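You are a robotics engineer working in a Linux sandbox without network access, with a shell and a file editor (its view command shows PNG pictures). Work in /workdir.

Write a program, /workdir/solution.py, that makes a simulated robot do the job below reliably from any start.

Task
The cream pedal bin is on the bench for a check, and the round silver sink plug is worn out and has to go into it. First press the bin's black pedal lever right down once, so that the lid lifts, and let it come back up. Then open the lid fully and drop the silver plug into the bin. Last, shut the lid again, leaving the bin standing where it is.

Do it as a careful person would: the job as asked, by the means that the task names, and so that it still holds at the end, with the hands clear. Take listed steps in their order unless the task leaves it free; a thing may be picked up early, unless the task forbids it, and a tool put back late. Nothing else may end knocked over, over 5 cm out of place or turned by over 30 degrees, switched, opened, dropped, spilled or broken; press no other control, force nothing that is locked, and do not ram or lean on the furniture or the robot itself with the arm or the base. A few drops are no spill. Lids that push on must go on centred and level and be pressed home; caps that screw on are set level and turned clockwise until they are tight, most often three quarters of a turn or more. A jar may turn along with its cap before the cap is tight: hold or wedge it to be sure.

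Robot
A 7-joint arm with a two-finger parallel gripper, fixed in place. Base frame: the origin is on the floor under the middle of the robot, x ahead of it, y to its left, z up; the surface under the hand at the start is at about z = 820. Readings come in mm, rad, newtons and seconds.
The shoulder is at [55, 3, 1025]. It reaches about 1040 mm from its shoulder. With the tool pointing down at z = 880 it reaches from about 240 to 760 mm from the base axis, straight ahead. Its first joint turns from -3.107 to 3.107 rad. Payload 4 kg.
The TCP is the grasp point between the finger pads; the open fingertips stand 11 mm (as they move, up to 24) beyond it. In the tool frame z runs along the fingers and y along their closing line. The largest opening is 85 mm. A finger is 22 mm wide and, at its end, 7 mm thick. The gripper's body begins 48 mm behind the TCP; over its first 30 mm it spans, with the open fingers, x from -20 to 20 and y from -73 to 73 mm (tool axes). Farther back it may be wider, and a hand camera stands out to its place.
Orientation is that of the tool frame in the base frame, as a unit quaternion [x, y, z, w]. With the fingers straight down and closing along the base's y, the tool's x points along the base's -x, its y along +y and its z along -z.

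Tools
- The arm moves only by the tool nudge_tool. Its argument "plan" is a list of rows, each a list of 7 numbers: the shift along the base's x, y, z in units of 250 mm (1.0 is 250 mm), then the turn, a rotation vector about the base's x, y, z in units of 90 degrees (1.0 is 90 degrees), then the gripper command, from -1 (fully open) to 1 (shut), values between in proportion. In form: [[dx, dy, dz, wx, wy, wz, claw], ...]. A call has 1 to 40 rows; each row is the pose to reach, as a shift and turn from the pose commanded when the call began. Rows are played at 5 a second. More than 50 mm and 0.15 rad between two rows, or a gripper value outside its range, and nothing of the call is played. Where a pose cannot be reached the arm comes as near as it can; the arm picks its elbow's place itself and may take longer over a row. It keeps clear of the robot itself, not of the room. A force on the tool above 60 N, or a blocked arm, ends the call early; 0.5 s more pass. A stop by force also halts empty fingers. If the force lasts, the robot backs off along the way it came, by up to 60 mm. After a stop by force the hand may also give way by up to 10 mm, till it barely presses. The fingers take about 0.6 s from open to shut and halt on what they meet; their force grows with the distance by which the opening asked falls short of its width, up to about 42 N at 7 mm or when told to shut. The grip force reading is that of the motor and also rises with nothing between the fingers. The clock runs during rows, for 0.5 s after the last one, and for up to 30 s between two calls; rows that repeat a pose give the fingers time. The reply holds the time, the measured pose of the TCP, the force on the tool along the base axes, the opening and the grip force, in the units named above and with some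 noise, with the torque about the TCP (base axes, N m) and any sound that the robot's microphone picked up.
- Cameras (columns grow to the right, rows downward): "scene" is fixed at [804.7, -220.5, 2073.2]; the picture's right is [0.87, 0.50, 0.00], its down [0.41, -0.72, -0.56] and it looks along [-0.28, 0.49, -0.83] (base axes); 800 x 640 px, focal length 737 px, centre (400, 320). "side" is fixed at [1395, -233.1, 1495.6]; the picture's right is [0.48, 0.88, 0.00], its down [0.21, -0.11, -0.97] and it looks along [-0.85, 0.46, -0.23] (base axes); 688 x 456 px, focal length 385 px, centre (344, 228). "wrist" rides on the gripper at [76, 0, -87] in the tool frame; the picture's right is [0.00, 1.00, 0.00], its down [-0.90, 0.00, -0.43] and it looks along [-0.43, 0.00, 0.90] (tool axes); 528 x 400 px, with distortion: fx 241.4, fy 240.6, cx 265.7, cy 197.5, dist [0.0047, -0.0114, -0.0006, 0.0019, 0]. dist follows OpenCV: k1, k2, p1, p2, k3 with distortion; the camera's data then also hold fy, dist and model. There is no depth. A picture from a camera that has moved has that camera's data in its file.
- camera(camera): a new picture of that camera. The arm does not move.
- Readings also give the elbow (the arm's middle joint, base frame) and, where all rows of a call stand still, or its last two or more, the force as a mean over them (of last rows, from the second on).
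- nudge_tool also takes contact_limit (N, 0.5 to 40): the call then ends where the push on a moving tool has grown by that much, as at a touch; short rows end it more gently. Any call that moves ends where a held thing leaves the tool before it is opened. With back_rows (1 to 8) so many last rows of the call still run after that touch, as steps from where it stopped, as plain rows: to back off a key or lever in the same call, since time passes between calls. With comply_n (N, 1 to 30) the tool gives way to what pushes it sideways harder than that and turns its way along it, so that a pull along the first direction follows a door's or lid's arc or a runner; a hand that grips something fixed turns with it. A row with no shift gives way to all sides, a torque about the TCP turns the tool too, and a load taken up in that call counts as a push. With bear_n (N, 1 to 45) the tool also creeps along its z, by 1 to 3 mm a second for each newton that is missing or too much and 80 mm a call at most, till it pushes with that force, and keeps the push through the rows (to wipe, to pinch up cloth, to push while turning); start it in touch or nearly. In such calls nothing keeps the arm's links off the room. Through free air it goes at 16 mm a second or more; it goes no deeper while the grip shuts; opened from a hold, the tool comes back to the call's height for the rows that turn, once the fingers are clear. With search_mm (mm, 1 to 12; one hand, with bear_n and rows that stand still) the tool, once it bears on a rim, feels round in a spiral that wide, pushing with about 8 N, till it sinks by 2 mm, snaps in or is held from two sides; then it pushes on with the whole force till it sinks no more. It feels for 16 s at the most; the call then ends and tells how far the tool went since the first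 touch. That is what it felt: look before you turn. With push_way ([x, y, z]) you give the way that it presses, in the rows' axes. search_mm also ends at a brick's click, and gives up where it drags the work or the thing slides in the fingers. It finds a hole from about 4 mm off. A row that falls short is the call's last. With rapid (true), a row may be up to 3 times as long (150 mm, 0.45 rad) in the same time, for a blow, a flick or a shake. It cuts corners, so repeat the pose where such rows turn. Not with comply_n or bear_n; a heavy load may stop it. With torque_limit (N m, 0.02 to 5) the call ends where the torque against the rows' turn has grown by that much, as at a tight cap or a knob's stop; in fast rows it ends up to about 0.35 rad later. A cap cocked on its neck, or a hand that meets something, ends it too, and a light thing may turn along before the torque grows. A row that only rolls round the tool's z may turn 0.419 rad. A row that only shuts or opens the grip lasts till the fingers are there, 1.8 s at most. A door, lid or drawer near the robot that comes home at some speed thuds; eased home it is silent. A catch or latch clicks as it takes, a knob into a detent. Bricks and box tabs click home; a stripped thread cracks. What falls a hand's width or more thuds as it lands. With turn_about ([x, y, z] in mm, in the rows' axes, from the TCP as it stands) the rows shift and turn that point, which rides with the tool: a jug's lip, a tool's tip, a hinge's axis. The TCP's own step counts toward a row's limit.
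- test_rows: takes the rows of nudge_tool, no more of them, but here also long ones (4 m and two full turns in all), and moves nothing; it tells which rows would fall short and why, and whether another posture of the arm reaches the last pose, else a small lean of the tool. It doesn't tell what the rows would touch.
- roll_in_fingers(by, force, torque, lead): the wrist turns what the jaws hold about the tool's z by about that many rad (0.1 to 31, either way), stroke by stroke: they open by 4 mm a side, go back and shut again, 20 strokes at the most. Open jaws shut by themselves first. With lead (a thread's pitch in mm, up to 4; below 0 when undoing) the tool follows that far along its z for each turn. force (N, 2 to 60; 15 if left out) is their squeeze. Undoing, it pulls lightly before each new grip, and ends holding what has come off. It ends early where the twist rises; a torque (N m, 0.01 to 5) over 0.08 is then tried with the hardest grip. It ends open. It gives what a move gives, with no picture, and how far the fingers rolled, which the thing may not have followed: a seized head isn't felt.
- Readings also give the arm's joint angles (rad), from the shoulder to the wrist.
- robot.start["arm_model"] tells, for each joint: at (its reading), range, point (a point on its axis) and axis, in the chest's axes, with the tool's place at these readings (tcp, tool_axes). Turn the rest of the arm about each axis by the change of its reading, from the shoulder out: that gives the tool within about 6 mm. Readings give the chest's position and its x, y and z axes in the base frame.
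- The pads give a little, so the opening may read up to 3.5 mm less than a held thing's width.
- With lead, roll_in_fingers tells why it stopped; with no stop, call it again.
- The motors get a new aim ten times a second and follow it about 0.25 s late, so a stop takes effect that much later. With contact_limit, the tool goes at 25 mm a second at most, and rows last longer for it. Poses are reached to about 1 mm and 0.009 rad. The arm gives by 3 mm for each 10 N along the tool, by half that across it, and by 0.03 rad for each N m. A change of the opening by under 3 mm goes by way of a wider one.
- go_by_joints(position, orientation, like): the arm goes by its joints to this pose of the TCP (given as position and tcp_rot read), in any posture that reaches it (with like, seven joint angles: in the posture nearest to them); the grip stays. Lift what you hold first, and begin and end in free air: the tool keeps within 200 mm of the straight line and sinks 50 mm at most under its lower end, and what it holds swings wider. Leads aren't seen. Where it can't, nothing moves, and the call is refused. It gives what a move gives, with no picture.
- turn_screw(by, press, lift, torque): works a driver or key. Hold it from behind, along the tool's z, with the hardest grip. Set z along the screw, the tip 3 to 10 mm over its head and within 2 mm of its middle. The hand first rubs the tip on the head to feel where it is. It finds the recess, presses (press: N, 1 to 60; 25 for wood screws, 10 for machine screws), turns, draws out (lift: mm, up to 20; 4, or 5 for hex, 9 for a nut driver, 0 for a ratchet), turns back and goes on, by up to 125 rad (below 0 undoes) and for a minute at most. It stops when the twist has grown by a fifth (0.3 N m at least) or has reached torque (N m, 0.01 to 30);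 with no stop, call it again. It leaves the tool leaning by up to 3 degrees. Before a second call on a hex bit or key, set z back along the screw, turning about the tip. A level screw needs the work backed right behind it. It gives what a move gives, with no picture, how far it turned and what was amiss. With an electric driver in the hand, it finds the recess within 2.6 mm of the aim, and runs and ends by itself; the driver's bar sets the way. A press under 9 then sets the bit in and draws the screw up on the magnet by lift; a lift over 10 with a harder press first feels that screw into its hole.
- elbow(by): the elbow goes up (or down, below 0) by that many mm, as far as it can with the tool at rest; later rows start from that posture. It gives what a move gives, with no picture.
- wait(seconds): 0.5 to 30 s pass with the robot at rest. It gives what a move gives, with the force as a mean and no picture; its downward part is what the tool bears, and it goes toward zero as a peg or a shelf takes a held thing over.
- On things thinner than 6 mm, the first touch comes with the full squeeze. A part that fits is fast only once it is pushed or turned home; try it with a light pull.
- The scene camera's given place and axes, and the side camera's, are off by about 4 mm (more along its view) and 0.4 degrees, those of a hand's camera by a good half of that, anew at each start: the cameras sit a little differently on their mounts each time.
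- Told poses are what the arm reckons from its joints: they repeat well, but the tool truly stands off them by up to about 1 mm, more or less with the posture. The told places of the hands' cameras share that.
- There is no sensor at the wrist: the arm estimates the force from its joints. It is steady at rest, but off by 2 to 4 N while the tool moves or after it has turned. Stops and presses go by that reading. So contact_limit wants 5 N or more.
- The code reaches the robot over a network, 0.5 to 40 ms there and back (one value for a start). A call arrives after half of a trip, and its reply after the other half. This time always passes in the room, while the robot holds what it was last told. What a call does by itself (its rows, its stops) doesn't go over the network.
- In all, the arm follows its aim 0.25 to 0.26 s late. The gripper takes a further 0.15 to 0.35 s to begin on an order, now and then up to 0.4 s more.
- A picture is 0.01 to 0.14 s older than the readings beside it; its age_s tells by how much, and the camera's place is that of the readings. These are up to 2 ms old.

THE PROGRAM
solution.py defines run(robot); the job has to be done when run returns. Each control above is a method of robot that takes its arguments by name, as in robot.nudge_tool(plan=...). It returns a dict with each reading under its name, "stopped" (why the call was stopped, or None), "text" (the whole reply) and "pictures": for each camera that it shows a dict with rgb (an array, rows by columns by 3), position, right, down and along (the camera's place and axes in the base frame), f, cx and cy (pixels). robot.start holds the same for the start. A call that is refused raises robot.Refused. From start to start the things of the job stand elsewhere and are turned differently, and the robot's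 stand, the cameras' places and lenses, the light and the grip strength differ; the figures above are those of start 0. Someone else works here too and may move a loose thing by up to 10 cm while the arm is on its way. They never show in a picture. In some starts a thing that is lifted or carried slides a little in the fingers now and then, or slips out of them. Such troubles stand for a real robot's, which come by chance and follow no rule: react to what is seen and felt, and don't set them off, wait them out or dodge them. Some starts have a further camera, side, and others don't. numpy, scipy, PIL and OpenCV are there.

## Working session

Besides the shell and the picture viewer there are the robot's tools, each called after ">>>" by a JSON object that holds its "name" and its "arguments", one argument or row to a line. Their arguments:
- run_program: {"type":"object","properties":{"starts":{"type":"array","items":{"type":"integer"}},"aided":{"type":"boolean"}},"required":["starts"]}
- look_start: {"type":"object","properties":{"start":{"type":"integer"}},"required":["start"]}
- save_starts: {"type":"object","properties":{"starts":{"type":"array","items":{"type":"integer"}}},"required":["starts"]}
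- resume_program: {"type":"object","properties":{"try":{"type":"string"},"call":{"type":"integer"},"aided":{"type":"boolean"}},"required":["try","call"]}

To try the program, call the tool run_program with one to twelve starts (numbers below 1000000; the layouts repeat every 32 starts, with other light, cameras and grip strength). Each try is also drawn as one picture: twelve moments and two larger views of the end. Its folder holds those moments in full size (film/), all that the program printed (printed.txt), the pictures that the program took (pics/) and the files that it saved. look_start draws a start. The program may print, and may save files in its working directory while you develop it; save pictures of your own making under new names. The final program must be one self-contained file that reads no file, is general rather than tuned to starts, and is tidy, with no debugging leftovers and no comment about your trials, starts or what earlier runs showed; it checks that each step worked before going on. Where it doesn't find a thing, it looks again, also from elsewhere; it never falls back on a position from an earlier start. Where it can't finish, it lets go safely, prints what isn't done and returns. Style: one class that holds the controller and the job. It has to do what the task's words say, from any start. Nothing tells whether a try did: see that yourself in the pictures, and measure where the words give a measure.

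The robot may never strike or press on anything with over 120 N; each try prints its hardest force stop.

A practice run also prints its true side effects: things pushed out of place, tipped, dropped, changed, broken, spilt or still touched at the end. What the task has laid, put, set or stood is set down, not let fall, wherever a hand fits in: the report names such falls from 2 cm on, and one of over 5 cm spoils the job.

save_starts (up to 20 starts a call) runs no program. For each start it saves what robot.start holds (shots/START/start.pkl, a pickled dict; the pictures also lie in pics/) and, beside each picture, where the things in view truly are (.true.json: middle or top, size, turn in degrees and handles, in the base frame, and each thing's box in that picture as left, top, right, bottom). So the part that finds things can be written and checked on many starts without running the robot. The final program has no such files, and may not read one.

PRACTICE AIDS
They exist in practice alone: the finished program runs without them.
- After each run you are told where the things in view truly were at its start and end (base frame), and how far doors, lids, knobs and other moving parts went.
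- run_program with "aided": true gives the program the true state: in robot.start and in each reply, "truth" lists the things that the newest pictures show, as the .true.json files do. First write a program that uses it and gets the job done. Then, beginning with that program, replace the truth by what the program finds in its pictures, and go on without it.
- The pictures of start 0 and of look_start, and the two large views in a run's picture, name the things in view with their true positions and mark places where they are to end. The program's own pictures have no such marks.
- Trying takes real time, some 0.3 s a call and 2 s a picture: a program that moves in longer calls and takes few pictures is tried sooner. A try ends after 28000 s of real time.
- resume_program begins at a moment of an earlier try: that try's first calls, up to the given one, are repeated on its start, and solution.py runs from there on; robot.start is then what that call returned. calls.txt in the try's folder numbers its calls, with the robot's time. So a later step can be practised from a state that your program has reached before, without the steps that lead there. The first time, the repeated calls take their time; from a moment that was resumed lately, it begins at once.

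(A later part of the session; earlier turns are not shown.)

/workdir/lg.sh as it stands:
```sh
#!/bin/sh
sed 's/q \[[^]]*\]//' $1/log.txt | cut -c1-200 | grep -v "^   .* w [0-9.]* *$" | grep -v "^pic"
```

```bash
cd /workdir; cat > sm.sh <<'EOF'
#!/bin/sh
for d in "$@"; do echo "== $d pics $(grep -c ^pic $d/log.txt) choices $(grep -c ^choice $d/log.txt)"; sh lg.sh $d | grep -E "STOP|thud|short|NOT|^carry|^inside|^tread|Stopped|Not done" | cut -c1-170; done
EOF
sh sm.sh runs/012_*
```

```text
== runs/012_start32 pics 19 choices 5
tread -0.48226621431945205
carry 84 300 [3.17 3.25]
   129.8 [668.9, 217.9, 1181.0] F [-0.95, 1.12, 0.98] w 45.1   thud  
inside 2348 [array([0.18, 0.36, 1.22, 2.45]), np.int64(3984)]
== runs/012_start38 pics 18 choices 5
tread 0.117733785680457
carry 91 440 [2.22 2.38]
   122.5 [748.6, -69.4, 1178.2] F [0.56, -1.4, -0.84] w 45.5   thud  
inside 2348 [array([0.12, 0.38, 1.52, 2.38]), np.int64(4448)]
== runs/012_start40 pics 15 choices 4
NOT FOLLOWED [[0.35 0.71 0.   1.15 0.56 1.4  1.31]
NOT FOLLOWED [[0.35 0.71 0.   1.14 0.56 1.4  0.79]
NOT FOLLOWED [[0.65 0.76 0.62 1.16 0.15 1.3  1.58]
tread -0.9560307251583708
   53.2 [645.7, -9.8, 889.8] F [-3.6, 1.6, 7.0] w 0.0   thud  
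carry 143 296 [1.82 2.08]
   125.1 [670.9, -166.4, 1181.0] F [-0.79, -0.19, 1.39] w 46.1   thud  
inside 2348 [array([0.14, 0.42, 1.05, 2.52]), np.int64(4240)]
== runs/012_start42 pics 15 choices 4
tread 0.517733785680548
carry 87 440 [2.15 2.92]
   117.8 [729.2, 11.6, 1178.4] F [-0.23, -0.64, -0.17] w 46.4   thud  
inside 2348 [array([0.08, 0.29, 1.12, 2.52]), np.int64(4528)]
== runs/012_start43 pics 20 choices 5
tread 0.117733785680457
carry 0 [] [1.71 1.73]
   112.8 [392.3, 717.2, 1467.7] F [-0.9, 0.4, -2.4] w 0.0  STOP the held thing left the tool; the commanded pose is now the measured one thud  
inside 2348 [array([0.2 , 0.41, 0.44, 0.83]), np.int64(848)]
inside 2348 [array([0.2 , 0.42, 0.46, 0.99]), np.int64(880)]
carry 0 [] [2.24 2.24]
   166.1 [530.1, 412.3, 1180.6] F [-0.55, 0.41, 0.01] w 45.2   thud  
inside 2348 [array([0.19, 0.44, 1.21, 2.4 ]), np.int64(4000)]
NOT FOLLOWED [[-1.07  0.59 -2.51  1.98 -1.97 -0.96  2.12]
== runs/012_start44 pics 15 choices 4
tread 0.117733785680457
carry 112 296 [1.9  2.04]
   108.7 [638.9, -311.0, 1181.0] F [0.06, -1.03, 1.59] w 45.1   thud  
inside 2348 [array([0.15, 0.4 , 1.26, 2.27]), np.int64(4160)]
```

```bash
cd /workdir && grep -B3 -A42 -m1 "^carry" runs/012_start43/log.txt | cut -c1-190; echo; grep -B60 -A6 -m1 "^tread" runs/012_start40/log.txt | cut -c1-170
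```

```text
   105.3 [473.1, 711.0, 858.4] F [-1.41, -1.6, -0.86] w 85.3 q [1.16, 1.16, 0.04, 0.61, 0.33, 0.96, -0.78]    
   107.6 [473.0, 711.1, 858.8] F [-1.36, -1.13, -0.73] w 20.7 q [1.17, 1.16, 0.04, 0.61, 0.33, 0.96, -0.78]    
   109.7 [472.9, 711.2, 928.2] F [-1.12, -1.29, -1.41] w 20.4 q [1.16, 1.13, 0.02, 0.47, 0.31, 1.13, -0.71]    
carry 0 [] [1.71 1.73]
route [-13.  -13.   71.3   6.2]
   112.8 [392.3, 717.2, 1467.7] F [-0.9, 0.4, -2.4] w 0.0 q [1.31, 0.57, -0.01, 0.51, 0.68, 0.81, -0.48] STOP the held thing left the tool; the commanded pose is now the measured one thud  
route [88.  70.1 71.3  3.5]
   114.8 [404.7, 651.7, 1599.9] F [-2.2, -2.3, -0.1] w 0.0 q [1.11, 0.53, -0.22, 0.24, 0.4, 0.86, -0.35]    
   117.5 [569.4, 439.4, 1530.4] F [-0.3, -0.3, -0.6] w 0.0 q [0.71, 0.39, -0.09, 0.39, 0.15, 1.14, 0.06]    
   119.1 [529.8, 413.5, 1260.9] F [-1.4, 0.1, -0.2] w 0.0 q [0.71, 0.44, -0.02, 0.73, 0.02, 1.44, -0.01]    
   121.8 [530.0, 412.5, 1260.3] F [-1.05, 0.09, -0.25] w 24.8 q [0.71, 0.45, -0.03, 0.71, 0.02, 1.46, -0.01]    
   123.0 [530.0, 412.6, 1260.4] F [-0.97, 0.33, -0.49] w 24.8 q [0.71, 0.45, -0.03, 0.71, 0.02, 1.46, -0.01]    
   125.3 [530.0, 412.6, 1260.4] F [-0.65, 0.36, -0.14] w 85.3 q [0.71, 0.45, -0.03, 0.71, 0.02, 1.46, -0.01]    
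   126.3 [530.0, 412.6, 1260.4] F [-0.51, 0.46, 0.05] w 85.3 q [0.71, 0.45, -0.03, 0.71, 0.02, 1.46, -0.01]    
pic 12 wrist plug_shows_in_bin
inside 2348 [array([0.2 , 0.41, 0.44, 0.83]), np.int64(848)]
route [71.  71.  72.4  0.2]
   127.6 [529.1, 412.0, 1260.9] F [-0.8, 1.2, -0.5] w 85.3 q [0.71, 0.43, -0.03, 0.75, 0.02, 1.43, -0.01]    
   128.5 [529.4, 411.9, 1260.4] F [-1.5, 0.6, 0.8] w 85.3 q [0.71, 0.41, -0.03, 0.79, 0.02, 1.39, -0.01]    
   129.3 [529.1, 411.7, 1260.3] F [-1.4, -0.4, 0.8] w 85.3 q [0.7, 0.39, -0.03, 0.83, 0.01, 1.34, 0.0]    
   130.4 [529.2, 411.7, 1260.1] F [-1.34, -0.5, 0.69] w 85.3 q [0.7, 0.39, -0.03, 0.83, 0.01, 1.34, 0.0]    
pic 13 wrist plug_shows_in_bin
inside 2348 [array([0.2 , 0.42, 0.46, 0.99]), np.int64(880)]
pic 14 scene views
match_plug ev 84 len 262 share 0.52 [481.3, 775.6, 0.0, 0.0, 0.0] True
match_plug ev 87 len 195 share 0.64 [494.3, 769.6, 0.0, -3.4, 174.9] True
match_plug ev 59 len 203 share 0.49 [500.3, 767.1, 0.0, 164.2, 119.8] True
route [71.9 20.1 20.1  5.7]
   134.2 [556.2, 400.3, 1588.7] F [-1.6, -1.3, -0.2] w 85.3 q [0.73, 0.23, 0.0, 0.63, 0.14, 0.89, -0.6]    
   136.5 [347.2, 697.1, 1548.2] F [-1.8, -0.6, 0.1] w 85.3 q [1.27, 0.41, 0.11, 0.67, 0.1, 0.53, -0.64]    
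   138.6 [402.8, 727.2, 960.1] F [-0.3, -0.8, 0.4] w 85.3 q [1.3, 0.96, 0.02, 0.81, 0.52, 0.92, -0.96]    
choice 58 [2.24 2.24]
   139.7 [402.7, 727.6, 959.7] F [-1.0, -1.69, 0.42] w 85.3 q [1.3, 0.96, 0.02, 0.81, 0.52, 0.92, -0.96]    
pic 15 wrist plug_near
match_plug ev 119 len 273 share 0.64 [479.3, 778.1, 0.0, 0.0, 0.0] True
match_plug ev 119 len 273 share 0.63 [479.1, 778.2, 0.0, 0.0, 0.0] True
match_plug ev 66 len 201 share 0.53 [473.8, 771.6, 0.0, 61.7, 135.5] True
match_plug ev 63 len 202 share 0.51 [469.6, 771.2, 0.0, 66.7, 137.5] True
match_plug ev 66 len 199 share 0.53 [472.8, 770.1, 0.0, 52.6, 131.4] True
   142.2 [448.1, 758.7, 888.4] F [-0.95, -1.22, -0.32] w 85.3 q [1.24, 1.17, 0.01, 0.58, 0.5, 0.92, -0.9]    
   143.2 [447.9, 758.8, 889.3] F [-0.69, -1.42, 0.21] w 85.3 q [1.24, 1.17, 0.01, 0.58, 0.5, 0.92, -0.9]    
pic 16 wrist plug_near
match_plug ev 131 len 275 share 0.67 [479.8, 778.1, 0.0, 0.0, 0.0] True
match_plug ev 129 len 275 share 0.67 [480.0, 778.2, 0.0, 0.0, 0.0] True
match_plug ev 56 len 198 share 0.48 [473.8, 773.6, 0.0, 60.0, 139.5] True
match_plug ev 50 len 199 share 0.45 [471.5, 777.2, 0.0, 39.2, 140.0] True

pic 1 scene views
find_bin ev 1066 len 2378 share 0.65 [688.5, -167.2, 6.2, 462.5, 0.0]
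match_plug ev 79 len 257 share 0.51 [663.5, 225.7, 0.0, 0.0, 0.0] True
match_plug ev 80 len 188 share 0.62 [678.5, 222.7, 0.0, -7.6, 173.4] True
match_plug ev 72 len 196 share 0.56 [686.0, 221.7, 0.0, 162.5, 107.7] True
match_plug ev 59 len 198 share 0.49 [689.5, 222.2, 0.0, 153.5, 111.7] True
route [165.  -11.1  39.5  14.8]
route [165.    9.   39.5  13.7]
route [165.   17.8  39.5  12.4]
NOT FOLLOWED [[0.35 0.71 0.   1.15 0.56 1.4  1.31]
 [0.28 0.84 0.03 1.34 0.62 1.07 1.2 ]]
route [165.  -11.1  39.5  14.5]
route [165.    1.5  39.5  13.4]
route [165.   17.8  39.5  12.1]
NOT FOLLOWED [[0.35 0.71 0.   1.14 0.56 1.4  0.79]
 [0.28 0.84 0.03 1.34 0.62 1.08 0.67]]
route [165.  -24.3  39.5  15.8]
route [165.  -23.4  39.5  15.8]
route [165.    7.6  39.5  14.1]
NOT FOLLOWED [[0.65 0.76 0.62 1.16 0.15 1.3  1.58]
 [0.57 0.9  0.6  1.35 0.13 0.96 1.54]]
route [165.  -11.1  39.5  15.2]
route [165.   19.3  39.5  13.1]
route [165.   26.   39.5  12.5]
   16.6 [366.8, -121.9, 1224.5] F [-2.2, -0.2, -0.7] w 85.1 q [-2.62, -0.06, -1.55, 1.46, -0.66, 1.81, -0.71]    
   23.4 [442.4, 19.6, 1130.6] F [-2.7, -1.6, 0.4] w 85.1 q [-0.17, 0.39, -0.04, 1.18, -0.25, 1.9, 1.24]    
   26.4 [636.8, 37.5, 992.5] F [-0.2, -0.5, -0.9] w 85.1 q [0.34, 0.71, -0.0, 1.14, 0.56, 1.4, 1.84]    
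choice 65 [1.33 1.39]
   27.4 [636.9, 37.3, 992.5] F [0.03, -0.84, -0.89] w 85.1 q [0.34, 0.71, -0.0, 1.14, 0.56, 1.4, 1.84]    
pic 2 wrist check_bin
check_bin ev 510 len 908 share 0.76 [680.5, -169.4, 0.0, 462.3, 0.0]
   30.7 [636.9, 37.4, 992.5] F [0.03, -0.99, -0.52] w 0.0 q [0.34, 0.71, -0.0, 1.14, 0.56, 1.4, 1.84]    
   33.4 [645.8, -10.4, 903.0] F [-4.4, 0.91, -1.83] w 0.0 q [0.27, 0.79, 0.01, 1.3, 0.6, 1.16, 1.78]    
   37.5 [646.3, -10.9, 862.2] F [0.49, -2.26, 9.84] w 0.0 q [0.28, 0.84, 0.02, 1.34, 0.63, 1.08, 1.71]  click  
   38.6 [646.2, -10.8, 861.0] F [-2.41, -1.03, 10.36] w 0.0 q [0.28, 0.84, 0.02, 1.34, 0.63, 1.08, 1.71]    
   39.7 [646.2, -10.8, 860.9] F [-3.69, -0.14, 14.71] w 0.0 q [0.28, 0.84, 0.02, 1.34, 0.63, 1.08, 1.71]    
   40.8 [646.2, -10.8, 860.8] F [-5.41, -0.42, 19.08] w 0.0 q [0.28, 0.84, 0.03, 1.34, 0.63, 1.08, 1.7]    
tread -0.9560307251583708
pic 3 scene see_lid
see_lid scene 403 ev 912 len 2343 share 0.59 [687.2, -167.7, 3.8, 462.5, 69.1]
pic 4 side see_lid
see_lid side 336 ev 737 len 1658 share 0.64 [684.6, -176.5, 9.2, 461.8, 68.4]
   47.5 [645.8, -9.7, 884.8] F [-3.2, 1.55, 8.17] w 0.0 q [0.27, 0.81, 0.01, 1.32, 0.62, 1.12, 1.74]    
   53.2 [645.7, -9.8, 889.8] F [-3.6, 1.6, 7.0] w 0.0 q [0.27, 0.8, 0.01, 1.32, 0.62, 1.13, 1.75]  thud  
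```

```bash
cd /workdir && cat mk.sh && wc -l src/*.py && cat src/a_head.py src/b_arm.py
```

```text
#!/bin/sh
cd /workdir
if [ "$1" = final ]; then cat src/[abcd]_*.py | grep -v '#DEV$' > solution.py; else cat src/[abcd]_*.py src/dev.py "$@" > solution.py; fi
python -c "import solution"
  158 src/a_head.py
   11 src/aided.py
  285 src/b_arm.py
  306 src/c_see.py
  324 src/d_job.py
   23 src/dev.py
 1107 total
"""Pedal bin: tread the pedal once, open the lid, drop the sink plug in, shut the lid.

Lengths are in mm and poses are 4 x 4 matrices in the base frame. Most geometry works on
stacks of poses, so that many ways to do a step can be compared on a model of the arm.
"""
import itertools
import warnings

import cv2
import numpy as np
from scipy import ndimage
from scipy.spatial import ConvexHull
from scipy.spatial.transform import Rotation

UP = np.array([0.0, 0.0, 1.0])
BENCH = 820.0

# The bin. Radii count from its axis, heights from the floor.
BIN_RADIUS = 125.0
HINGE_Z = BENCH + 349
LID_STOP = np.radians(94)
TAB_RADIUS = 145.0
PEDAL_RADIUS = 150.0
PEDAL_UP, PEDAL_DOWN = BENCH + 44, BENCH + 14.5

# The lid's angle at each pose of the paths that open and shut it.
OPENING = np.radians([0, 0, 0, 0, 8, 16, 24, 32, 40, 48, 56, 64, 72, 80, 87, 93.5, 93.5, 93.5])
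CLOSING = np.radians([94, 94, 94, 88, 81, 75, 68, 61, 54, 47, 40, 32, 24, 15, 6, 0, 0, 0, 0])

# The plug.
PLUG_RADIUS = 34.0
KNOB_HEIGHT = 19.5
# How it can lie after a fall, as the knob's bearing and tilt: on its knob, or on knob and rim.
OVERTURNED = np.radians([(0, 180)] + [(bearing, 138) for bearing in range(0, 360, 20)])

# The hand and the robot's own camera mast.
OPEN, SHUT = 85.0, 0.0
MAST = np.array([-50.0, 165.0])
MAST_HEAD = np.array([-20.0, 160.0, 1543.0])
# The right half of the open hand as its own camera sees it, in units of the focal length.
HAND_IN_VIEW = np.array([(0.36, 0.13), (0.49, 0.13), (0.75, 0.42), (1.2, 0.46), (1.2, 0.9),
                         (0, 0.9), (0, 0.66), (0.43, 0.66), (0.34, 0.3)])


def unit(v):
    return v / np.linalg.norm(v, axis=-1, keepdims=True)


def dot(a, b):
    return np.sum(a * b, axis=-1, keepdims=True)


def level(angle):
    """The horizontal unit vector with this bearing."""
    return np.stack([np.cos(angle), np.sin(angle), np.zeros_like(angle)], axis=-1)


def pose(position, z, x):
    """The pose with the given z axis and an x axis as near to x as can be."""
    position, z, x = np.broadcast_arrays(position, unit(z), x)
    x = unit(x - z * dot(x, z))
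    out = np.zeros(z.shape[:-1] + (4, 4))
    out[..., :3, :] = np.stack([x, np.cross(z, x), z, position], axis=-1)
    out[..., 3, 3] = 1
    return out


def shifted(poses, by):
    out = np.array(poses)
    out[..., :3, 3] += by
    return out


def turn_between(a, b):
    """The rotation vector (base axes) that takes pose a to pose b."""
    turn = b[..., :3, :3] @ np.swapaxes(a[..., :3, :3], -1, -2)
    vectors = Rotation.from_matrix(turn.reshape(-1, 3, 3)).as_rotvec()
    return vectors.reshape(turn.shape[:-1])


def slab_distance(*excess):
    """Signed distance to a box or cylinder, from how far a point is beyond each bound."""
    excess = np.stack(np.broadcast_arrays(*excess))
    return np.linalg.norm(np.maximum(excess, 0), axis=0) + np.minimum(excess.max(axis=0), 0)


def choices(*lists):
    """All combinations of the listed values, as one column for each list."""
    return np.array(list(itertools.product(*lists)), float).T[..., None]


def leaning(point, back, tilt, bearing, roll):
    """The hand pointing down at a point from back away, its wrist tilted towards a bearing.

    With no roll the hand's camera is on its upper side.
    """
    back, tilt, roll = (np.asarray(v, float)[..., None] for v in (back, tilt, roll))
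    z = -UP * np.cos(tilt) - level(bearing) * np.sin(tilt)
    x = UP * np.sin(tilt) - level(bearing) * np.cos(tilt)
    return pose(point - back * z, z, x * np.cos(roll) + np.cross(z, x) * np.sin(roll))


def bearing_of(v):
    return np.arctan2(v[..., 1], v[..., 0])


def round_solid(*profile, centre=0.0):
    """A solid of revolution through the given (radius, height) points."""
    ring = level(np.linspace(0, 2 * np.pi, 12 + int(0.42 * max(profile)[0]), endpoint=False))
    return ConvexHull(np.vstack([radius * ring + [centre, 0, z] for radius, z in profile]))


def plate(xs, width, zs, corner):
    """A flat block with rounded corners."""
    ring = corner * level(np.linspace(0, 2 * np.pi, 12, endpoint=False))
    inner = choices([xs[0] + corner, xs[1] - corner], [corner - width / 2, width / 2 - corner], zs)
    return ConvexHull((inner.T + ring[:, None]).reshape(-1, 3))


def bin_frames(states):
    """Frames of the round body, of what turns with the bin, and of the lid at its hinge.

    A state is x, y, height over the bench, the pedal's bearing and the lid's angle.
    """
    foot, front, lid = states[..., :3] + BENCH * UP, level(states[..., 3]), states[..., 4:]
    hinge = foot + (HINGE_Z - BENCH) * UP - BIN_RADIUS * front
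    return (pose(foot, UP, level(0.0)), pose(foot, UP, front),
            pose(hinge, UP * np.cos(lid) - front * np.sin(lid),
                 front * np.cos(lid) + UP * np.sin(lid)))


def plug_frames(states):
    """The frame of the plug's disc. A state is x, y, height, the knob's bearing and its tilt."""
    front, tilt = level(states[..., 3]), states[..., 4:]
    on_rim = PLUG_RADIUS * abs(np.sin(tilt)) + np.maximum(2.5 * np.cos(tilt), -np.cos(tilt))
    on_knob = 7 * abs(np.sin(tilt)) - 24.5 * np.cos(tilt)
    centre = states[..., :3] + (BENCH + np.maximum(on_rim, on_knob)) * UP
    return (pose(centre, UP * np.cos(tilt) + front * np.sin(tilt), np.cross(UP, front)),)


# A model is a function that gives its frames, and its parts: (solid, its frame, its tone).
BIN = bin_frames, [
    (round_solid((123.5, 0), (123.5, 27)), 0, "dark"),                  # foot
    (round_solid((122, 27), (122, 337)), 0, "cream"),                   # wall
    (round_solid((123, 337), (123, 349)), 0, "dark"),                   # rim
    (plate((124, 174.5), 95, (36, 42), 13), 1, "dark"),                 # pedal
    (plate((-126, -116), 70, (320, 351), 2), 1, "dark"),                # hinge
    (round_solid((125, -2), (125, 6.5), (112, 20.5), (78, 33), (10, 42), centre=125), 2, "cream"),
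    (plate((238, 269), 70, (0.5, 6), 8), 2, "dark")]                    # tab
PLUG = plug_frames, [
    (round_solid((PLUG_RADIUS, -1), (PLUG_RADIUS, 1), (28, 4)), 0, "shiny"),
    (round_solid((5, 12), (10, 16), (10, 20.5), (5, 24.5)), 0, "shiny")]

# For each tone, the mixes of red, green and blue in which its outline shows best.
MIXES = {"dark": [(-0.33, -0.33, -0.33)], "cream": [(2.5, 0, -2)],
         "shiny": [(0.33, 0.33, 0.33), (3, -4, 1)]}


class PedalBinJob:
    """The controller (arm model, motion, sight) and the steps of the job."""

    def __init__(self, robot):
        self.robot = robot
        self.reading = robot.start
        self.aim = self.measured()
        self.opening = OPEN
        self.heard = []
        self.bin = None
        self.lid = 0.0
        self.plug = None
        self.fixed_cameras = [name for name in ("scene", "side") if name in robot.start["pictures"]]
        self.sightings = []
        self.mount_error = np.zeros(3)
        self.load_arm(robot.start)

    # ---------------------------------------------------------------- model of the arm

    def load_arm(self, start):
        model = start["arm_model"]
        axes, origin = np.array(start["chest axes"]), np.array(start["chest position"])
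        self.model_at = np.array(model["at"])
        self.low, self.high = np.array(model["range"]).T
        self.joint_points = np.vstack([model["point"], model["tcp"]]) @ axes + origin
        self.joint_axes = unit(np.array(model["axis"]) @ axes)
        self.tool_axes = Rotation.from_matrix((np.array(model["tool_axes"]) @ axes).T).as_matrix()
        self.shoulder = np.append(self.joint_points[0, :2], self.joint_points[1, 2])
        self.limbs = np.linalg.norm(np.diff(self.joint_points[1::2], axis=0), axis=1)

    def forward(self, joints):
        """The tool's pose, and a point on each joint's axis with its direction."""
        turn = np.broadcast_to(np.eye(3), joints.shape[:-1] + (3, 3))
        point = np.broadcast_to(self.joint_points[0], joints.shape[:-1] + (3,))
        points, axes = [], []
        for i, axis in enumerate(self.joint_axes):
            points.append(point)
            axes.append(turn @ axis)
            k = np.cross(np.eye(3), axis)
            by = (joints[..., i] - self.model_at[i])[..., None, None]
            turn = turn @ (np.eye(3) + np.sin(by) * k + (1 - np.cos(by)) * (k @ k))
            point = point + turn @ (self.joint_points[i + 1] - self.joint_points[i])
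        tool = turn @ self.tool_axes
        return pose(point, tool[..., 2], tool[..., 0]), np.stack(points, -2), np.stack(axes, -2)

    def reach(self, joints, goals, rounds=3):
        """Bring postures to poses with least joint motion; also tells which got there."""
        for _ in range(rounds):
            tool, points, axes = self.forward(joints)
            miss = np.hstack([(goals - tool)[:, :3, 3] / 300, turn_between(tool, goals)])
            sweep = np.cross(axes, tool[:, None, :3, 3] - points) / 300
            jt = np.concatenate([sweep, axes], axis=-1)
            normal = np.swapaxes(jt, 1, 2) @ jt + 1e-3 * np.eye(6)
            joints = joints + (jt @ np.linalg.solve(normal, miss[..., None]))[..., 0]
        return joints, np.linalg.norm(miss, axis=1) < 0.01

    def postures(self, goals):
        """Elbow-up postures for each pose: five swings of the elbow, two bends of the wrist."""
        upper, fore, hand = self.limbs
        line = (goals[:, :3, 3] - hand * goals[:, :3, 2] - self.shoulder)[:, None]
        span = np.clip(np.linalg.norm(line, axis=-1, keepdims=True), 200, upper + fore - 1)
        along = unit(line)
        side = unit(np.cross(UP, along))
        swing = np.array([0, -0.45, 0.45, -0.9, 0.9])[:, None]
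        out = np.cross(along, side) * np.cos(swing) + side * np.sin(swing)
        rise = np.arccos((upper ** 2 + span ** 2 - fore ** 2) / (2 * upper * span))
        elbow = upper * (along * np.cos(rise) + out * np.sin(rise))
        hinge, forearm = np.cross(out, along), span * along - elbow
        first, second = (pose(elbow, z, np.cross(hinge, z))[..., :3, :3] for z in (elbow, forearm))
        straight = self.forward(np.zeros(7))[0][:3, :3]
        third = np.swapaxes(second, -1, -2) @ goals[:, None, :3, :3] @ straight.T
        with warnings.catch_warnings():
            warnings.simplefilter("ignore")
            shoulder, wrist = (Rotation.from_matrix(m.reshape(-1, 3, 3)).as_euler("ZYZ")
                               for m in (first, third))
        bend = np.arccos(dot(unit(elbow), unit(forearm))).reshape(-1, 1)
        joints = np.hstack([shoulder * [1, 1, -1], bend, wrist * [-1, 1, -1]])
        flipped = joints * [1, 1, 1, 1, 1, -1, 1] + [0, 0, 0, 0, np.pi, 0, np.pi]
        both = np.stack([joints, flipped], axis=1).reshape(len(goals), -1, 7)
        return (both + np.pi) % (2 * np.pi) - np.pi

    def joint_room(self, joints):
        return np.minimum(joints - self.low, self.high - joints).min(axis=-1)

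    def balls(self, joints, fingers=True):
        """The arm and hand as a chain of balls: their centres and radii."""
        tool, points, _ = self.forward(joints)
        hand = [(0, 0, -255, 46), (0, 0, -205, 46), (0, 0, -155, 46), (0, 0, -110, 44),
                (55, 0, -160, 45), (78, 0, -97, 32)]
        if fingers:
            hand += [(0, 42, -55, 34), (0, -42, -55, 34), (0, 0, 15, 38),
                     (0, 42, -5, 20), (0, -42, -5, 20)]
        hand = np.array(hand, float)
        shoulder, elbow, wrist = (points[..., i, None, :] for i in (1, 3, 5))
        share = np.linspace(0.25, 1, 4)[:, None]
        balls = np.concatenate([
            shoulder + share * (elbow - shoulder), elbow + share * (wrist - elbow),
            tool[..., None, :3, 3] + hand[:, :3] @ np.swapaxes(tool[..., :3, :3], -1, -2)], -2)
        return balls, np.concatenate([[55, 50, 60, 75, 60, 50, 50, 68], hand[:, 3]])

    def clearance(self, joints, lid, fingers=True, floor=BENCH):
        """The least gap between the arm and the bench, the bin or the robot's body."""
        balls, radii = self.balls(joints, fingers)
        flat, z = balls[..., :2], balls[..., 2]
        column = slab_distance(np.linalg.norm(flat - self.shoulder[:2], axis=-1) - 65,
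                               z - self.shoulder[2] - 60)
        column[..., :4] = np.inf
        mast = slab_distance(np.linalg.norm(flat - MAST, axis=-1) - 30, z - MAST_HEAD[2])
        head = slab_distance(*np.moveaxis(abs(balls - MAST_HEAD) - [60, 90, 38], -1, 0))
        # The robot watches its own parts itself, so a smaller gap to them will do.
        gaps = [z - floor, radii + 3 * (np.min([column, mast, head], axis=0) - radii)]
        if self.bin is None:
            # Until the bin is found, it may stand anywhere that is not close to the robot.
            gaps.append(slab_distance(430 - np.linalg.norm(flat - self.shoulder[:2], axis=-1),
                                      z - HINGE_Z - 45))
        else:
            outside = np.linalg.norm(flat - self.bin[:2], axis=-1) - BIN_RADIUS
            gaps.append(slab_distance(outside, z - HINGE_Z + 80))
            gaps.append(slab_distance(abs(outside + 4) - 4, z - HINGE_Z))
            frame = self.lid_frame(lid)
            out, across, height = np.moveaxis(
                (balls - frame[..., None, :3, 3]) @ frame[..., :3, :3], -1, 0)
            gaps.append(slab_distance(np.hypot(out - BIN_RADIUS, across) - BIN_RADIUS,
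                                      abs(height - 13) - 17))
            gaps.append(slab_distance(abs(out - 258) - 15, abs(across) - 38, abs(height - 2) - 3))
        return (np.min(gaps, axis=0) - radii).min(axis=-1)

    def lid_frame(self, angle):
        """The lid's frame at the hinge: x towards the tab, z out of the dome."""
        return bin_frames(self.bin_state(angle))[2]

    def bin_state(self, lid):
        return np.stack(np.broadcast_arrays(*self.bin[:2], 0.0, self.bin[2], lid), axis=-1)

    def rank(self, paths, costs, lids, start=None, fingers=False):
        """Rank tool paths by cost and by how freely the arm follows them from end to end.

        Gives (index of the path, its postures), best first.
        """
        wrists = paths[..., :3, 3] - self.limbs[2] * paths[..., :3, 2]
        spans = np.linalg.norm(wrists - self.shoulder, axis=-1)
        index = np.flatnonzero(spans.max(axis=1) < self.limbs[:2].sum() - 4)
        if not len(index):
            return []
        if start is None:
            joints = self.postures(paths[index, 0])
            index, joints = np.repeat(index, joints.shape[1]), joints.reshape(-1, 7)
        else:
            joints = np.tile(start, (len(index), 1))
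        trails, worst = np.zeros((len(index), 0, 7)), np.zeros(len(index))
        for k, lid in enumerate(np.broadcast_to(lids, paths.shape[1])):
            joints, there = self.reach(joints, paths[index, k])
            room, gap = self.joint_room(joints), self.clearance(joints, lid, fingers)
            strain = (8 * np.maximum(0.6 - room, 0) ** 2 + (np.maximum(55 - gap, 0) / 30) ** 2
                      + 8 * np.maximum(0.35 - joints[:, 1], 0) ** 2
                      + 3 * np.maximum(0.35 - abs(joints[:, 5]), 0) ** 2)
            keep = there & (room > 0.08) & (gap > 8)
            trails = np.concatenate([trails, joints[:, None]], axis=1)[keep]
            index, joints, worst = index[keep], joints[keep], np.maximum(worst, strain)[keep]
            if not len(index):
                return []
        steps = abs(np.diff(trails, axis=1)).max(axis=2)
        total = (np.asarray(costs)[index] + worst + 0.1 * steps.sum(axis=1)
                 + steps.max(axis=1, initial=0) ** 2 + 0.1 * abs(trails[:, :, 2]).mean(axis=1)
                 + 0.04 * abs(trails[:, 0] - self.joints()).sum(axis=1))
        self.totals = np.sort(total)  #DEV
        return [(index[i], trails[i]) for i in np.argsort(total)[:200]]

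    def route(self, goal, seed):
        """A short, clear way through joint space from the present posture to goal."""
        rng = np.random.default_rng(seed)
        best = np.linspace(self.joints(), goal, 4)
        for scale in (0.7, 0.5, 0.3, 0.2, 0.1):
            ways = np.tile(best, (200, 1, 1))
            ways[1:, 1:3] += rng.uniform(0, scale, (199, 1, 1)) * (
                rng.normal(size=(199, 1, 7)) + rng.normal(size=(199, 2, 7)))
            ways[:, 1:3] = np.clip(ways[:, 1:3], self.low + 0.1, self.high - 0.1)
            trails = np.linspace(ways[:, :-1], ways[:, 1:], 12, axis=2).reshape(200, -1, 7)
            gaps = self.clearance(trails, self.lid, floor=BENCH + 70)
            ramp = 8.0 * np.arange(gaps.shape[1])
            wanted = np.minimum(70, np.minimum(gaps[0, 0] + ramp, gaps[0, -1] + ramp[::-1]))
            tips = self.forward(trails)[0][..., :3, 3]
            cost = (np.maximum(wanted - gaps, 0).max(axis=1) / 10
                    + np.linalg.norm(np.diff(ways, axis=1), axis=2).sum(axis=1)
                    + np.linalg.norm(np.diff(tips, axis=1), axis=2).sum(axis=1) / 400)
            best, gaps = ways[np.argmin(cost)], gaps[np.argmin(cost)]
        print("route", np.round([gaps[0], gaps.min(), gaps[-1], cost.min()], 1))  #DEV
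        return best if gaps.min() > min(25, gaps[0] - 5, gaps[-1] - 5) else None

    # ---------------------------------------------------------------- motion

    def measured(self):
        axes = Rotation.from_quat(self.reading["tcp_rot"]).as_matrix()
        return pose(np.array(self.reading["position"]), axes[:, 2], axes[:, 0])

    def joints(self):
        return np.array(self.reading["joint angles"])

    def note(self, reading):
        self.reading = reading
        if reading.get("heard"):
            self.heard.append(str(reading["heard"]))

    @staticmethod
    def blend(start, goal, count):
        """So many evenly spaced poses on the straight way from start to goal."""
        share = np.arange(1, count + 1)[:, None] / count
        axes = Rotation.from_rotvec(share * turn_between(start, goal)).as_matrix() @ start[:3, :3]
        return pose(start[:3, 3] + share * (goal - start)[:3, 3], axes[..., 2], axes[..., 0])

    def rows(self, poses):
        claw = np.full((len(poses), 1), 1 - 2 * self.opening / OPEN)
        return np.hstack([(poses - self.aim)[:, :3, 3] / 250,
                          turn_between(self.aim, poses) / (np.pi / 2), claw]).tolist()

    def in_reach(self, goals):
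        """Whether the robot itself expects to reach these poses in turn."""
        try:
            return "fall short" not in self.robot.test_rows(plan=self.rows(goals))["text"]
        except self.robot.Refused:
            return False

    def move(self, goals, speed=150, slack=6, **limits):
        """Go through the goals on straight lines. False if the tool was stopped or fell short."""
        poses = [self.aim]
        for goal in np.reshape(goals, (-1, 4, 4)):
            count = max(np.linalg.norm((goal - poses[-1])[:3, 3]) / (speed / 5),
                        np.linalg.norm(turn_between(poses[-1], goal)) / 0.12, 1)
            poses.extend(self.blend(poses[-1], goal, np.ceil(count)))
        poses = np.array(poses[1:] + 2 * poses[-1:])
        for part in np.array_split(poses, np.ceil(len(poses) / 40)):
            self.note(self.robot.nudge_tool(plan=self.rows(part), **limits))
            self.aim = part[-1]
            short = np.linalg.norm((self.aim - self.measured())[:3, 3]) > slack
            if self.reading["stopped"] or short or "short" in self.reading["text"]:
                self.aim = self.measured()
                return False
        return True

    def grip(self, opening):
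        if opening != self.opening:
            self.opening = opening
            self.note(self.robot.nudge_tool(plan=self.rows(np.array([self.aim] * 5))))

    def hop(self, goal, splits=5):
        """Go straight through joint space, in pieces small enough for the robot to accept."""
        trail = np.linspace(self.joints(), goal, 9)
        tools = self.forward(trail)[0]
        tips = tools[:, :3, 3]
        if np.linalg.norm(tips - np.linspace(tips[0], tips[-1], 9), axis=1).max() < 80:
            try:
                self.note(self.robot.go_by_joints(
                    position=tips[-1].tolist(), like=goal.tolist(),
                    orientation=Rotation.from_matrix(tools[-1, :3, :3]).as_quat().tolist()))
            except self.robot.Refused:
                print("REFUSED", splits, np.round(goal, 2))  #DEV
                if not splits:
                    return self.move(tools[1:])
            else:
                self.aim = self.measured() if self.reading["stopped"] else tools[-1]
                return not self.reading["stopped"] and abs(self.joints() - goal).max() < 0.3
        return splits > 0 and self.hop(trail[4], splits - 1) and self.hop(goal, splits - 1)

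    def travel(self, goal):
        """Go to a posture through free air."""
        for seed in range(3):
            way = self.route(goal, seed)
            if way is not None and all(self.hop(posture) for posture in way[1:]):
                return True
        return False

    def begin(self, paths, costs, lids, fingers=False):
        """Go to the start of the best path that the arm can follow, and give its index."""
        tried = []
        for index, trail in self.rank(paths, costs, lids, fingers=fingers):
            if any(abs(trail - other).max() < 0.5 for other in tried):
                continue
            if self.travel(trail[0]) and self.in_reach(paths[index]):
                return index
            print("NOT FOLLOWED", np.round(trail[[0, -1]], 2))  #DEV
            tried.append(trail)
            if len(tried) == 5:
                break
        return None
```

```bash
cd /workdir && cat src/c_see.py
```

```text
    # ---------------------------------------------------------------- matching models to pictures

    def look(self, camera):
        """A new, undistorted picture with its projection and the depth at which the arm hides it."""
        if camera == "wrist":
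            self.grip(OPEN)
            self.note(self.robot.wait(seconds=0.5))
        picture = self.robot.camera(camera=camera)["pictures"][camera]
        focal, centre = picture["f"], np.array([picture["cx"], picture["cy"]]) - 0.5
        matrix = np.diag([focal, picture.get("fy", focal), 1.0])
        matrix[:2, 2] = centre
        rgb = np.ascontiguousarray(picture["rgb"])
        if "dist" in picture:
            rgb = cv2.undistort(rgb, matrix, np.array(picture["dist"]))
        axes = np.array([picture[name] for name in ("right", "down", "along")])
        eye = picture["position"] + (camera == "wrist") * self.mount_error @ axes
        free = np.zeros(rgb.shape[:2], np.float32)
        free[4:-4, 4:-4] = np.inf
        view = {"rgb": np.float32(rgb / rgb.mean(axis=(0, 1))), "eye": eye, "axes": axes,
                "lens": matrix @ np.column_stack([axes, -axes @ eye]), "focal": focal,
                "free": free, "edges": {}, "on hand": camera == "wrist"}
        if view["on hand"]:
            for side in (1, -1):
                cv2.fillPoly(free, [np.int32(centre + focal * HAND_IN_VIEW * [side, 1])], 0)
        else:
            balls, radii = self.balls(self.joints())
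            u, v, depth = self.project(view, balls)
            for i in np.argsort(-depth):
                if depth[i] > 100:
                    size = int(radii[i] * focal / depth[i])
                    cv2.circle(free, (int(u[i]), int(v[i])), size, float(depth[i]), -1)
        return view

    @staticmethod
    def project(view, points, frames=np.eye(4)):
        """Column, row and depth of points that are given in each of the frames."""
        lens = np.float32(view["lens"] @ frames)
        u, v, depth = np.moveaxis(lens[..., :3] @ np.float32(points.T) + lens[..., 3:], -2, 0)
        return u / np.maximum(depth, 1), v / np.maximum(depth, 1), depth

    def sample(self, view, layer, points, frames=np.eye(4)[None]):
        """The values of a picture layer at points in each frame, and which of them are in sight."""
        u, v, depth = self.project(view, points, frames)
        seen = (depth > 30) & (depth < cv2.remap(view["free"], u, v, cv2.INTER_NEAREST))
        return cv2.remap(layer, u, v, cv2.INTER_LINEAR), seen

    @staticmethod
    def edges(view, tone, blur):
        """Edge vectors, of length 1 on the crest of any clear edge.

        Shiny things may be brighter or darker than the ground: their vectors' angles are doubled.
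        """
        if (tone, blur) not in view["edges"]:
            layers = [cv2.GaussianBlur(view["rgb"] @ np.float32(mix), (0, 0), blur) * blur / 3
                      for mix in MIXES[tone]]
            slopes = np.array([cv2.Sobel(a, -1, 1, 0) + 1j * cv2.Sobel(a, -1, 0, 1) for a in layers])
            power = (abs(slopes) ** 2).sum(axis=0)
            field = (slopes * (slopes if tone == "shiny" else abs(slopes))).sum(axis=0)
            field /= np.sqrt(power * ndimage.maximum_filter(power, 4 * blur + 1)) + 0.07 ** 2
            view["edges"][tone, blur] = np.float32(np.dstack([field.real, field.imag]))
        return view["edges"][tone, blur]

    @staticmethod
    def outline(view, model, state):
        """For each part, the visible pieces of its outline: middles, inward angles, lengths."""
        frames, parts = model[0](state), model[1]
        inverses, eye = np.linalg.inv(frames), np.append(view["eye"], 1)
        faces = [solid.equations @ inverses[frame] for solid, frame, _ in parts]
        for (solid, frame, tone), own in zip(parts, faces):
            facing = own @ eye > 0
            face, corner = np.nonzero(facing[:, None] & ~facing[solid.neighbors])
            a, b = (solid.points[solid.simplices[face, (corner + k) % 3]] for k in (1, 2))
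            counts = np.ceil(np.linalg.norm(b - a, axis=1) / 13)
            edge, piece = np.nonzero(np.arange(30) < counts[:, None])
            pieces = ((b - a) / counts[:, None])[edge]
            middles = a[edge] + (piece[:, None] + 0.5) * pieces
            inward = np.cross(pieces, unit(middles - (inverses[frame] @ eye)[:3]))
            inward *= np.sign(dot(inward, solid.points.mean(axis=0) - middles))
            angles = bearing_of(inward @ np.linalg.inv((view["lens"] @ frames[frame])[:, :3]))
            placed = middles @ frames[frame][:, :3].T + frames[frame][:, 3]
            shows = np.ones(len(middles), bool)
            for other in faces:
                if other is not own:
                    start, end = other @ eye, placed @ other.T
                    cut = (start + 0.3) / (start - end + 1e-9)
                    shows &= (np.where(end < start, cut, 0).max(axis=1)
                              > np.where(end > start, cut, 1).min(axis=1))
            if shows.any():
                yield frame, tone, middles[shows], angles[shows], np.linalg.norm(inward[shows], axis=1)

    def scan(self, view, model, state, step, counts):
        """The best match on a grid of states round this one, about step mm apart.

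        counts tells how many steps to try each way: in x, y, distance, bearing and tilt.
        """
        outline, frames = list(self.outline(view, model, state)), model[0](state)
        rays = np.vstack([middles @ frames[k][:3, :3].T + frames[k][:3, 3] - view["eye"]
                          for k, _, middles, _, _ in outline] or [UP])
        near = np.percentile(np.linalg.norm(rays, axis=1), 20)
        blur = int(np.clip(round(0.7 * step * view["focal"] / near), 1, 8))
        radius = model[1][0][0].max_bound[0]
        strides = np.diag([1, 1, 0, 1 / radius, 0.6 / radius])
        strides[2, :3] = UP if view["on hand"] else 2 * unit(rays.mean(axis=0))
        grid = choices(*[range(-n, n + 1) for n in counts]).T[0]
        states = state + step * grid @ strides
        frames = model[0](states)
        matched, length = np.zeros((2, len(states)))
        for frame, tone, middles, angles, lengths in outline:
            found, seen = self.sample(view, self.edges(view, tone, blur), middles, frames[frame])
            angles = np.float32(2 * angles if tone == "shiny" else angles)
            match = found[..., 0] * np.cos(angles) + found[..., 1] * np.sin(angles)
            aligned = match ** 2 / (found[..., 0] ** 2 + found[..., 1] ** 2 + 1e-6)
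            matched += (np.maximum(match, 0) * aligned ** 2 * seen) @ lengths
            length += seen @ lengths
        evidence = matched - length * (0.2 + view["on hand"] * (states[:, 2] / 35) ** 2)
        best = np.argmax(evidence - 0.01 * abs(grid).sum(axis=1))
        return {"state": states[best], "evidence": evidence[best], "length": length[best],
                "share": matched[best] / (length[best] + 1)}

    def search(self, view, model, seeds, step, counts):
        """The best match round each seed, the strongest first."""
        matches = [self.scan(view, model, np.array(seed), step, counts) for seed in seeds]
        return sorted(matches, key=lambda match: -match["evidence"])

    def narrow(self, view, model, state, counts):
        for step in (4, 2, 1, 0.5):
            for _ in range(4):
                match = self.scan(view, model, state, step, counts)
                if np.array_equal(match["state"], state):
                    break
                state = match["state"]
        return match

    # ---------------------------------------------------------------- seeing the bin

    def match_bin(self, view, places, span):
        """Fit the bin, with its lid as last seen, within span of one of the places."""
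        seeds = [[*place, 0, bearing_of(self.shoulder[:2] - place) if self.bin is None
                  else self.bin[2], self.lid] for place in places]
        matches = []
        for match in self.search(view, BIN, seeds, 8, [span // 8, span // 8, 0, 0, 0])[:3]:
            turns = match["state"] + np.outer(np.radians(range(0, 360, 9)), [0, 0, 0, 1, 0])
            kept = self.scan(view, BIN, turns[0], 4, [2, 2, 1, 2, 0])
            match = self.search(view, BIN, turns, 4, [2, 2, 1, 2, 0])[0]
            if self.bin is not None and match["evidence"] < kept["evidence"] + 50:
                match = kept
            matches.append(self.narrow(view, BIN, match["state"], [2, 2, 2, 2, 0]))
        return max(matches, key=lambda match: match["evidence"])

    def find_bin(self):
        """Find the bin from afar, and note the plug before the open lid can hide it."""
        grid = choices(range(-1000, 1001, 200), range(-1000, 1001, 200)).T[0]
        places = self.shoulder[:2] + grid[np.linalg.norm(grid, axis=1) < 1100]
        for view in self.views():
            match = self.match_bin(view, places, 104)
            print("find_bin", match)  #DEV
            if match["evidence"] > 350:
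                place, bearing = match["state"][:3], match["state"][3]
                ray = place + HINGE_Z * UP - view["eye"]
                if not view["on hand"]:
                    place = place - ray * place[2] / ray[2]
                self.bin, self.sightings = np.append(place[:2], bearing), []
                self.plug = self.plug_afar(view)
                return
        raise RuntimeError("the bin is nowhere to be seen")

    def check_bin(self):
        """Measure the bin from near by.

        The bin stands on the bench and stays there, so the sightings from different poses
        also tell by how much the hand's camera sits off its told place.
        """
        view = self.look("wrist")
        match = self.match_bin(view, [self.bin[:2]], 40)
        print("check_bin", match)  #DEV
        if match["evidence"] < 150 or match["share"] < 0.42:
            self.find_bin()
            return False
        place, bearing = match["state"][:3], match["state"][3]
        if np.linalg.norm(place[:2] - self.bin[:2]) > 12:
            self.sightings = []
        told = place - self.mount_error @ view["axes"]
        self.sightings = [0.7 * rows for rows in self.sightings]
        self.sightings.append(np.column_stack([np.eye(3, 2), -view["axes"].T, told]))
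        rows = np.vstack(self.sightings + [0.4 * np.eye(3, 6, 2)])
        solution = np.linalg.lstsq(rows[:, :5], rows[:, 5], rcond=None)[0]
        self.bin, self.mount_error = np.append(solution[:2], bearing), solution[2:]
        return True

    def see_lid(self, cameras):
        """Read the lid's angle from the picture in which the lid stands out best."""
        readings = []
        for camera in cameras:
            view = self.look(camera)
            play = 1 if view["on hand"] else 6
            seeds = self.bin_state(np.radians(range(0, 97, 6)))
            matches = self.search(view, BIN, seeds, 4, [play, play, 1, 0, 2])
            match = self.narrow(view, BIN, matches[0]["state"], [1, 1, 1, 1, 3])
            lead = matches[0]["evidence"] - matches[len(matches) // 2]["evidence"]
            print("see_lid", camera, round(lead), match)  #DEV
            if match["share"] > 0.42 and lead > 40:
                readings.append((lead, match["state"][4]))
        if readings:
            angle = max(readings)[1]
            self.lid = 0.0 if angle < np.radians(3) else LID_STOP if angle > np.pi / 2 else angle
        return bool(readings)

    def check_lid(self, cameras):
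        if not self.see_lid(cameras):
            self.stand_back()
            if not self.see_lid(["wrist"] + self.fixed_cameras):
                raise RuntimeError("the lid cannot be seen")

    # ---------------------------------------------------------------- seeing the plug

    def silveriness(self, view, places):
        """How much each place looks like silver on the plain green bench; 0 if not at all."""
        ring = level(np.linspace(0, 2 * np.pi, 16, endpoint=False))
        colours, seen = self.sample(view, np.log(view["rgb"] + 0.05),
                                    np.vstack([18 * ring, 56 * ring]), pose(places, UP, level(0.0)))
        whole = seen.reshape(-1, 2, 16).mean(axis=2).min(axis=1) > 0.4
        colours[~seen & whole[:, None]] = np.nan
        disc, ground = np.nanmedian(colours[:, :16], axis=1), np.nanmedian(colours[:, 16:], axis=1)
        uneven = (abs(colours[:, 16:] - ground[:, None]).max(axis=2) > 0.2).mean(axis=1)
        (red, _, blue), (ground_red, _, _) = disc.T - disc[:, 1], ground.T - ground[:, 1]
        silver = (disc[:, 1] > -1) & (abs(red - 0.1) < 0.18) & (abs(blue - 0.05) < 0.15)
        green = (ground[:, 1] > -0.7) & (ground_red < 0.03) & (ground_red < red - 0.015)
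        return whole * silver * green * np.maximum(0.45 - uneven, 0) * np.minimum(red - ground_red, 0.06)

    def silver_spots(self, view, centre, span):
        """The most silvery places within span of centre."""
        steps = np.arange(-span, span + 1, 12)
        grid = choices(steps, steps, [0]).T[0]
        places = grid[np.linalg.norm(grid, axis=1) <= span] + [*centre[:2], BENCH + 10]
        scores, spots = self.silveriness(view, places), []
        while scores.max() > 0 and len(spots) < 8:
            near = np.linalg.norm(places - places[np.argmax(scores)], axis=1) < 55
            spots.append(np.average(places[near, :2], axis=0, weights=scores[near]))
            scores[near] = 0
        return spots

    def match_plug(self, view, spots, least):
        """The plug's state near one of the spots, or None if the evidence is less than asked."""
        def faces_camera(state):
            disc = plug_frames(np.array(state))[0]
            return abs(disc[:3, 2] @ unit(disc[:3, 3] - view["eye"])) > 0.4

        best, found = least, None
        for rests, turns in (([(0, 0)], 0), (OVERTURNED, 1)):
            seeds = filter(faces_camera, ([*spot, 0, *rest] for spot in spots for rest in rests))
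            for match in self.search(view, PLUG, seeds, 3, [12, 12, 0, 0, 0])[:3]:
                match = self.narrow(view, PLUG, match["state"], [1, 1, 0, turns, turns])
                state = match["state"]
                silver = self.silveriness(view, plug_frames(state[None])[0][:, :3, 3])[0] > 0
                evidence = match["evidence"] - 20 * turns - 35 * (not silver)
                print("match_plug", match, silver) if evidence > 30 else 0  #DEV
                if evidence > best and faces_camera(state):
                    best, found = evidence, state
        self.best = best  #DEV
        return found

    def plug_afar(self, view):
        return self.match_plug(view, self.silver_spots(view, self.shoulder, 1020), 42)

    def plug_near(self, plug):
        """The plug's state as the hand's camera sees it from near by, or None."""
        view = self.look("wrist")
        return self.match_plug(view, [plug[:2]] + self.silver_spots(view, plug, 180), 50)

    def plug_shows_in_bin(self):
        """Whether something bright of the plug's size lies on the bin's black floor."""
        view = self.look("wrist")
        grid = choices(range(-110, 111, 4), range(-110, 111, 4), [0]).T[0]
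        floor = grid[np.linalg.norm(grid, axis=1) < 110] + [*self.bin[:2], BENCH + 35]
        rays = view["eye"] - floor
        mouth = floor + rays * (HINGE_Z - floor[:, 2:]) / rays[:, 2:]
        colours, seen = self.sample(view, view["rgb"], floor)
        seen &= np.linalg.norm(mouth[:, :2] - self.bin[:2], axis=1) < BIN_RADIUS - 15
        grey = colours[seen].mean(axis=1)
        print("inside", len(grey), len(grey) and [np.percentile(grey, [30, 85, 92, 98]), (grey > 2 * np.percentile(grey, 30) + 0.25).sum() * 16])  #DEV
        return len(grey) > 0 and 16 * (grey > 2 * np.percentile(grey, 30) + 0.25).sum() > 1700

    # ---------------------------------------------------------------- looking round

    def go_to_lookout(self, bearing, radius, tilt):
        """Raise the hand at about this radius from the robot, tilted outwards by so many degrees."""
        out, height, lean, turn = choices([0, -80, 80, -160], [1250, 1330, 1410, 1490],
                                          [0, -0.25, 0.25], [0, -0.25, 0.25])
        spots = self.shoulder * [1, 1, 0] + (radius + out) * level(bearing + turn[:, 0]) + height * UP
        paths = leaning(spots[:, None], 0, np.radians(tilt) + lean, bearing + turn + np.pi, 0)
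        costs = abs(out) / 100 + height / 300 + 3 * abs(lean) + 3 * abs(turn)
        return self.begin(paths, costs[:, 0], self.lid, fingers=True) is not None

    def stand_back(self):
        self.go_to_lookout(bearing_of(self.bin[:2] - self.shoulder[:2]), 340, 60)

    def views(self):
        """Views of the bench: first from where the arm is, then from rounds of lookouts."""
        yield from map(self.look, ["scene", "wrist"] + self.fixed_cameras[1:])
        for radius, tilt, bearings in ((380, 35, (0, 50, -50, -100, 100)), (340, 60, (70, 0, -70)),
                                       (700, 35, (-100, -60, -20, 20, 60, 100))):
            for bearing in np.radians(bearings):
                if self.go_to_lookout(bearing, radius, tilt):
                    yield from map(self.look, ["wrist", "scene"])
```

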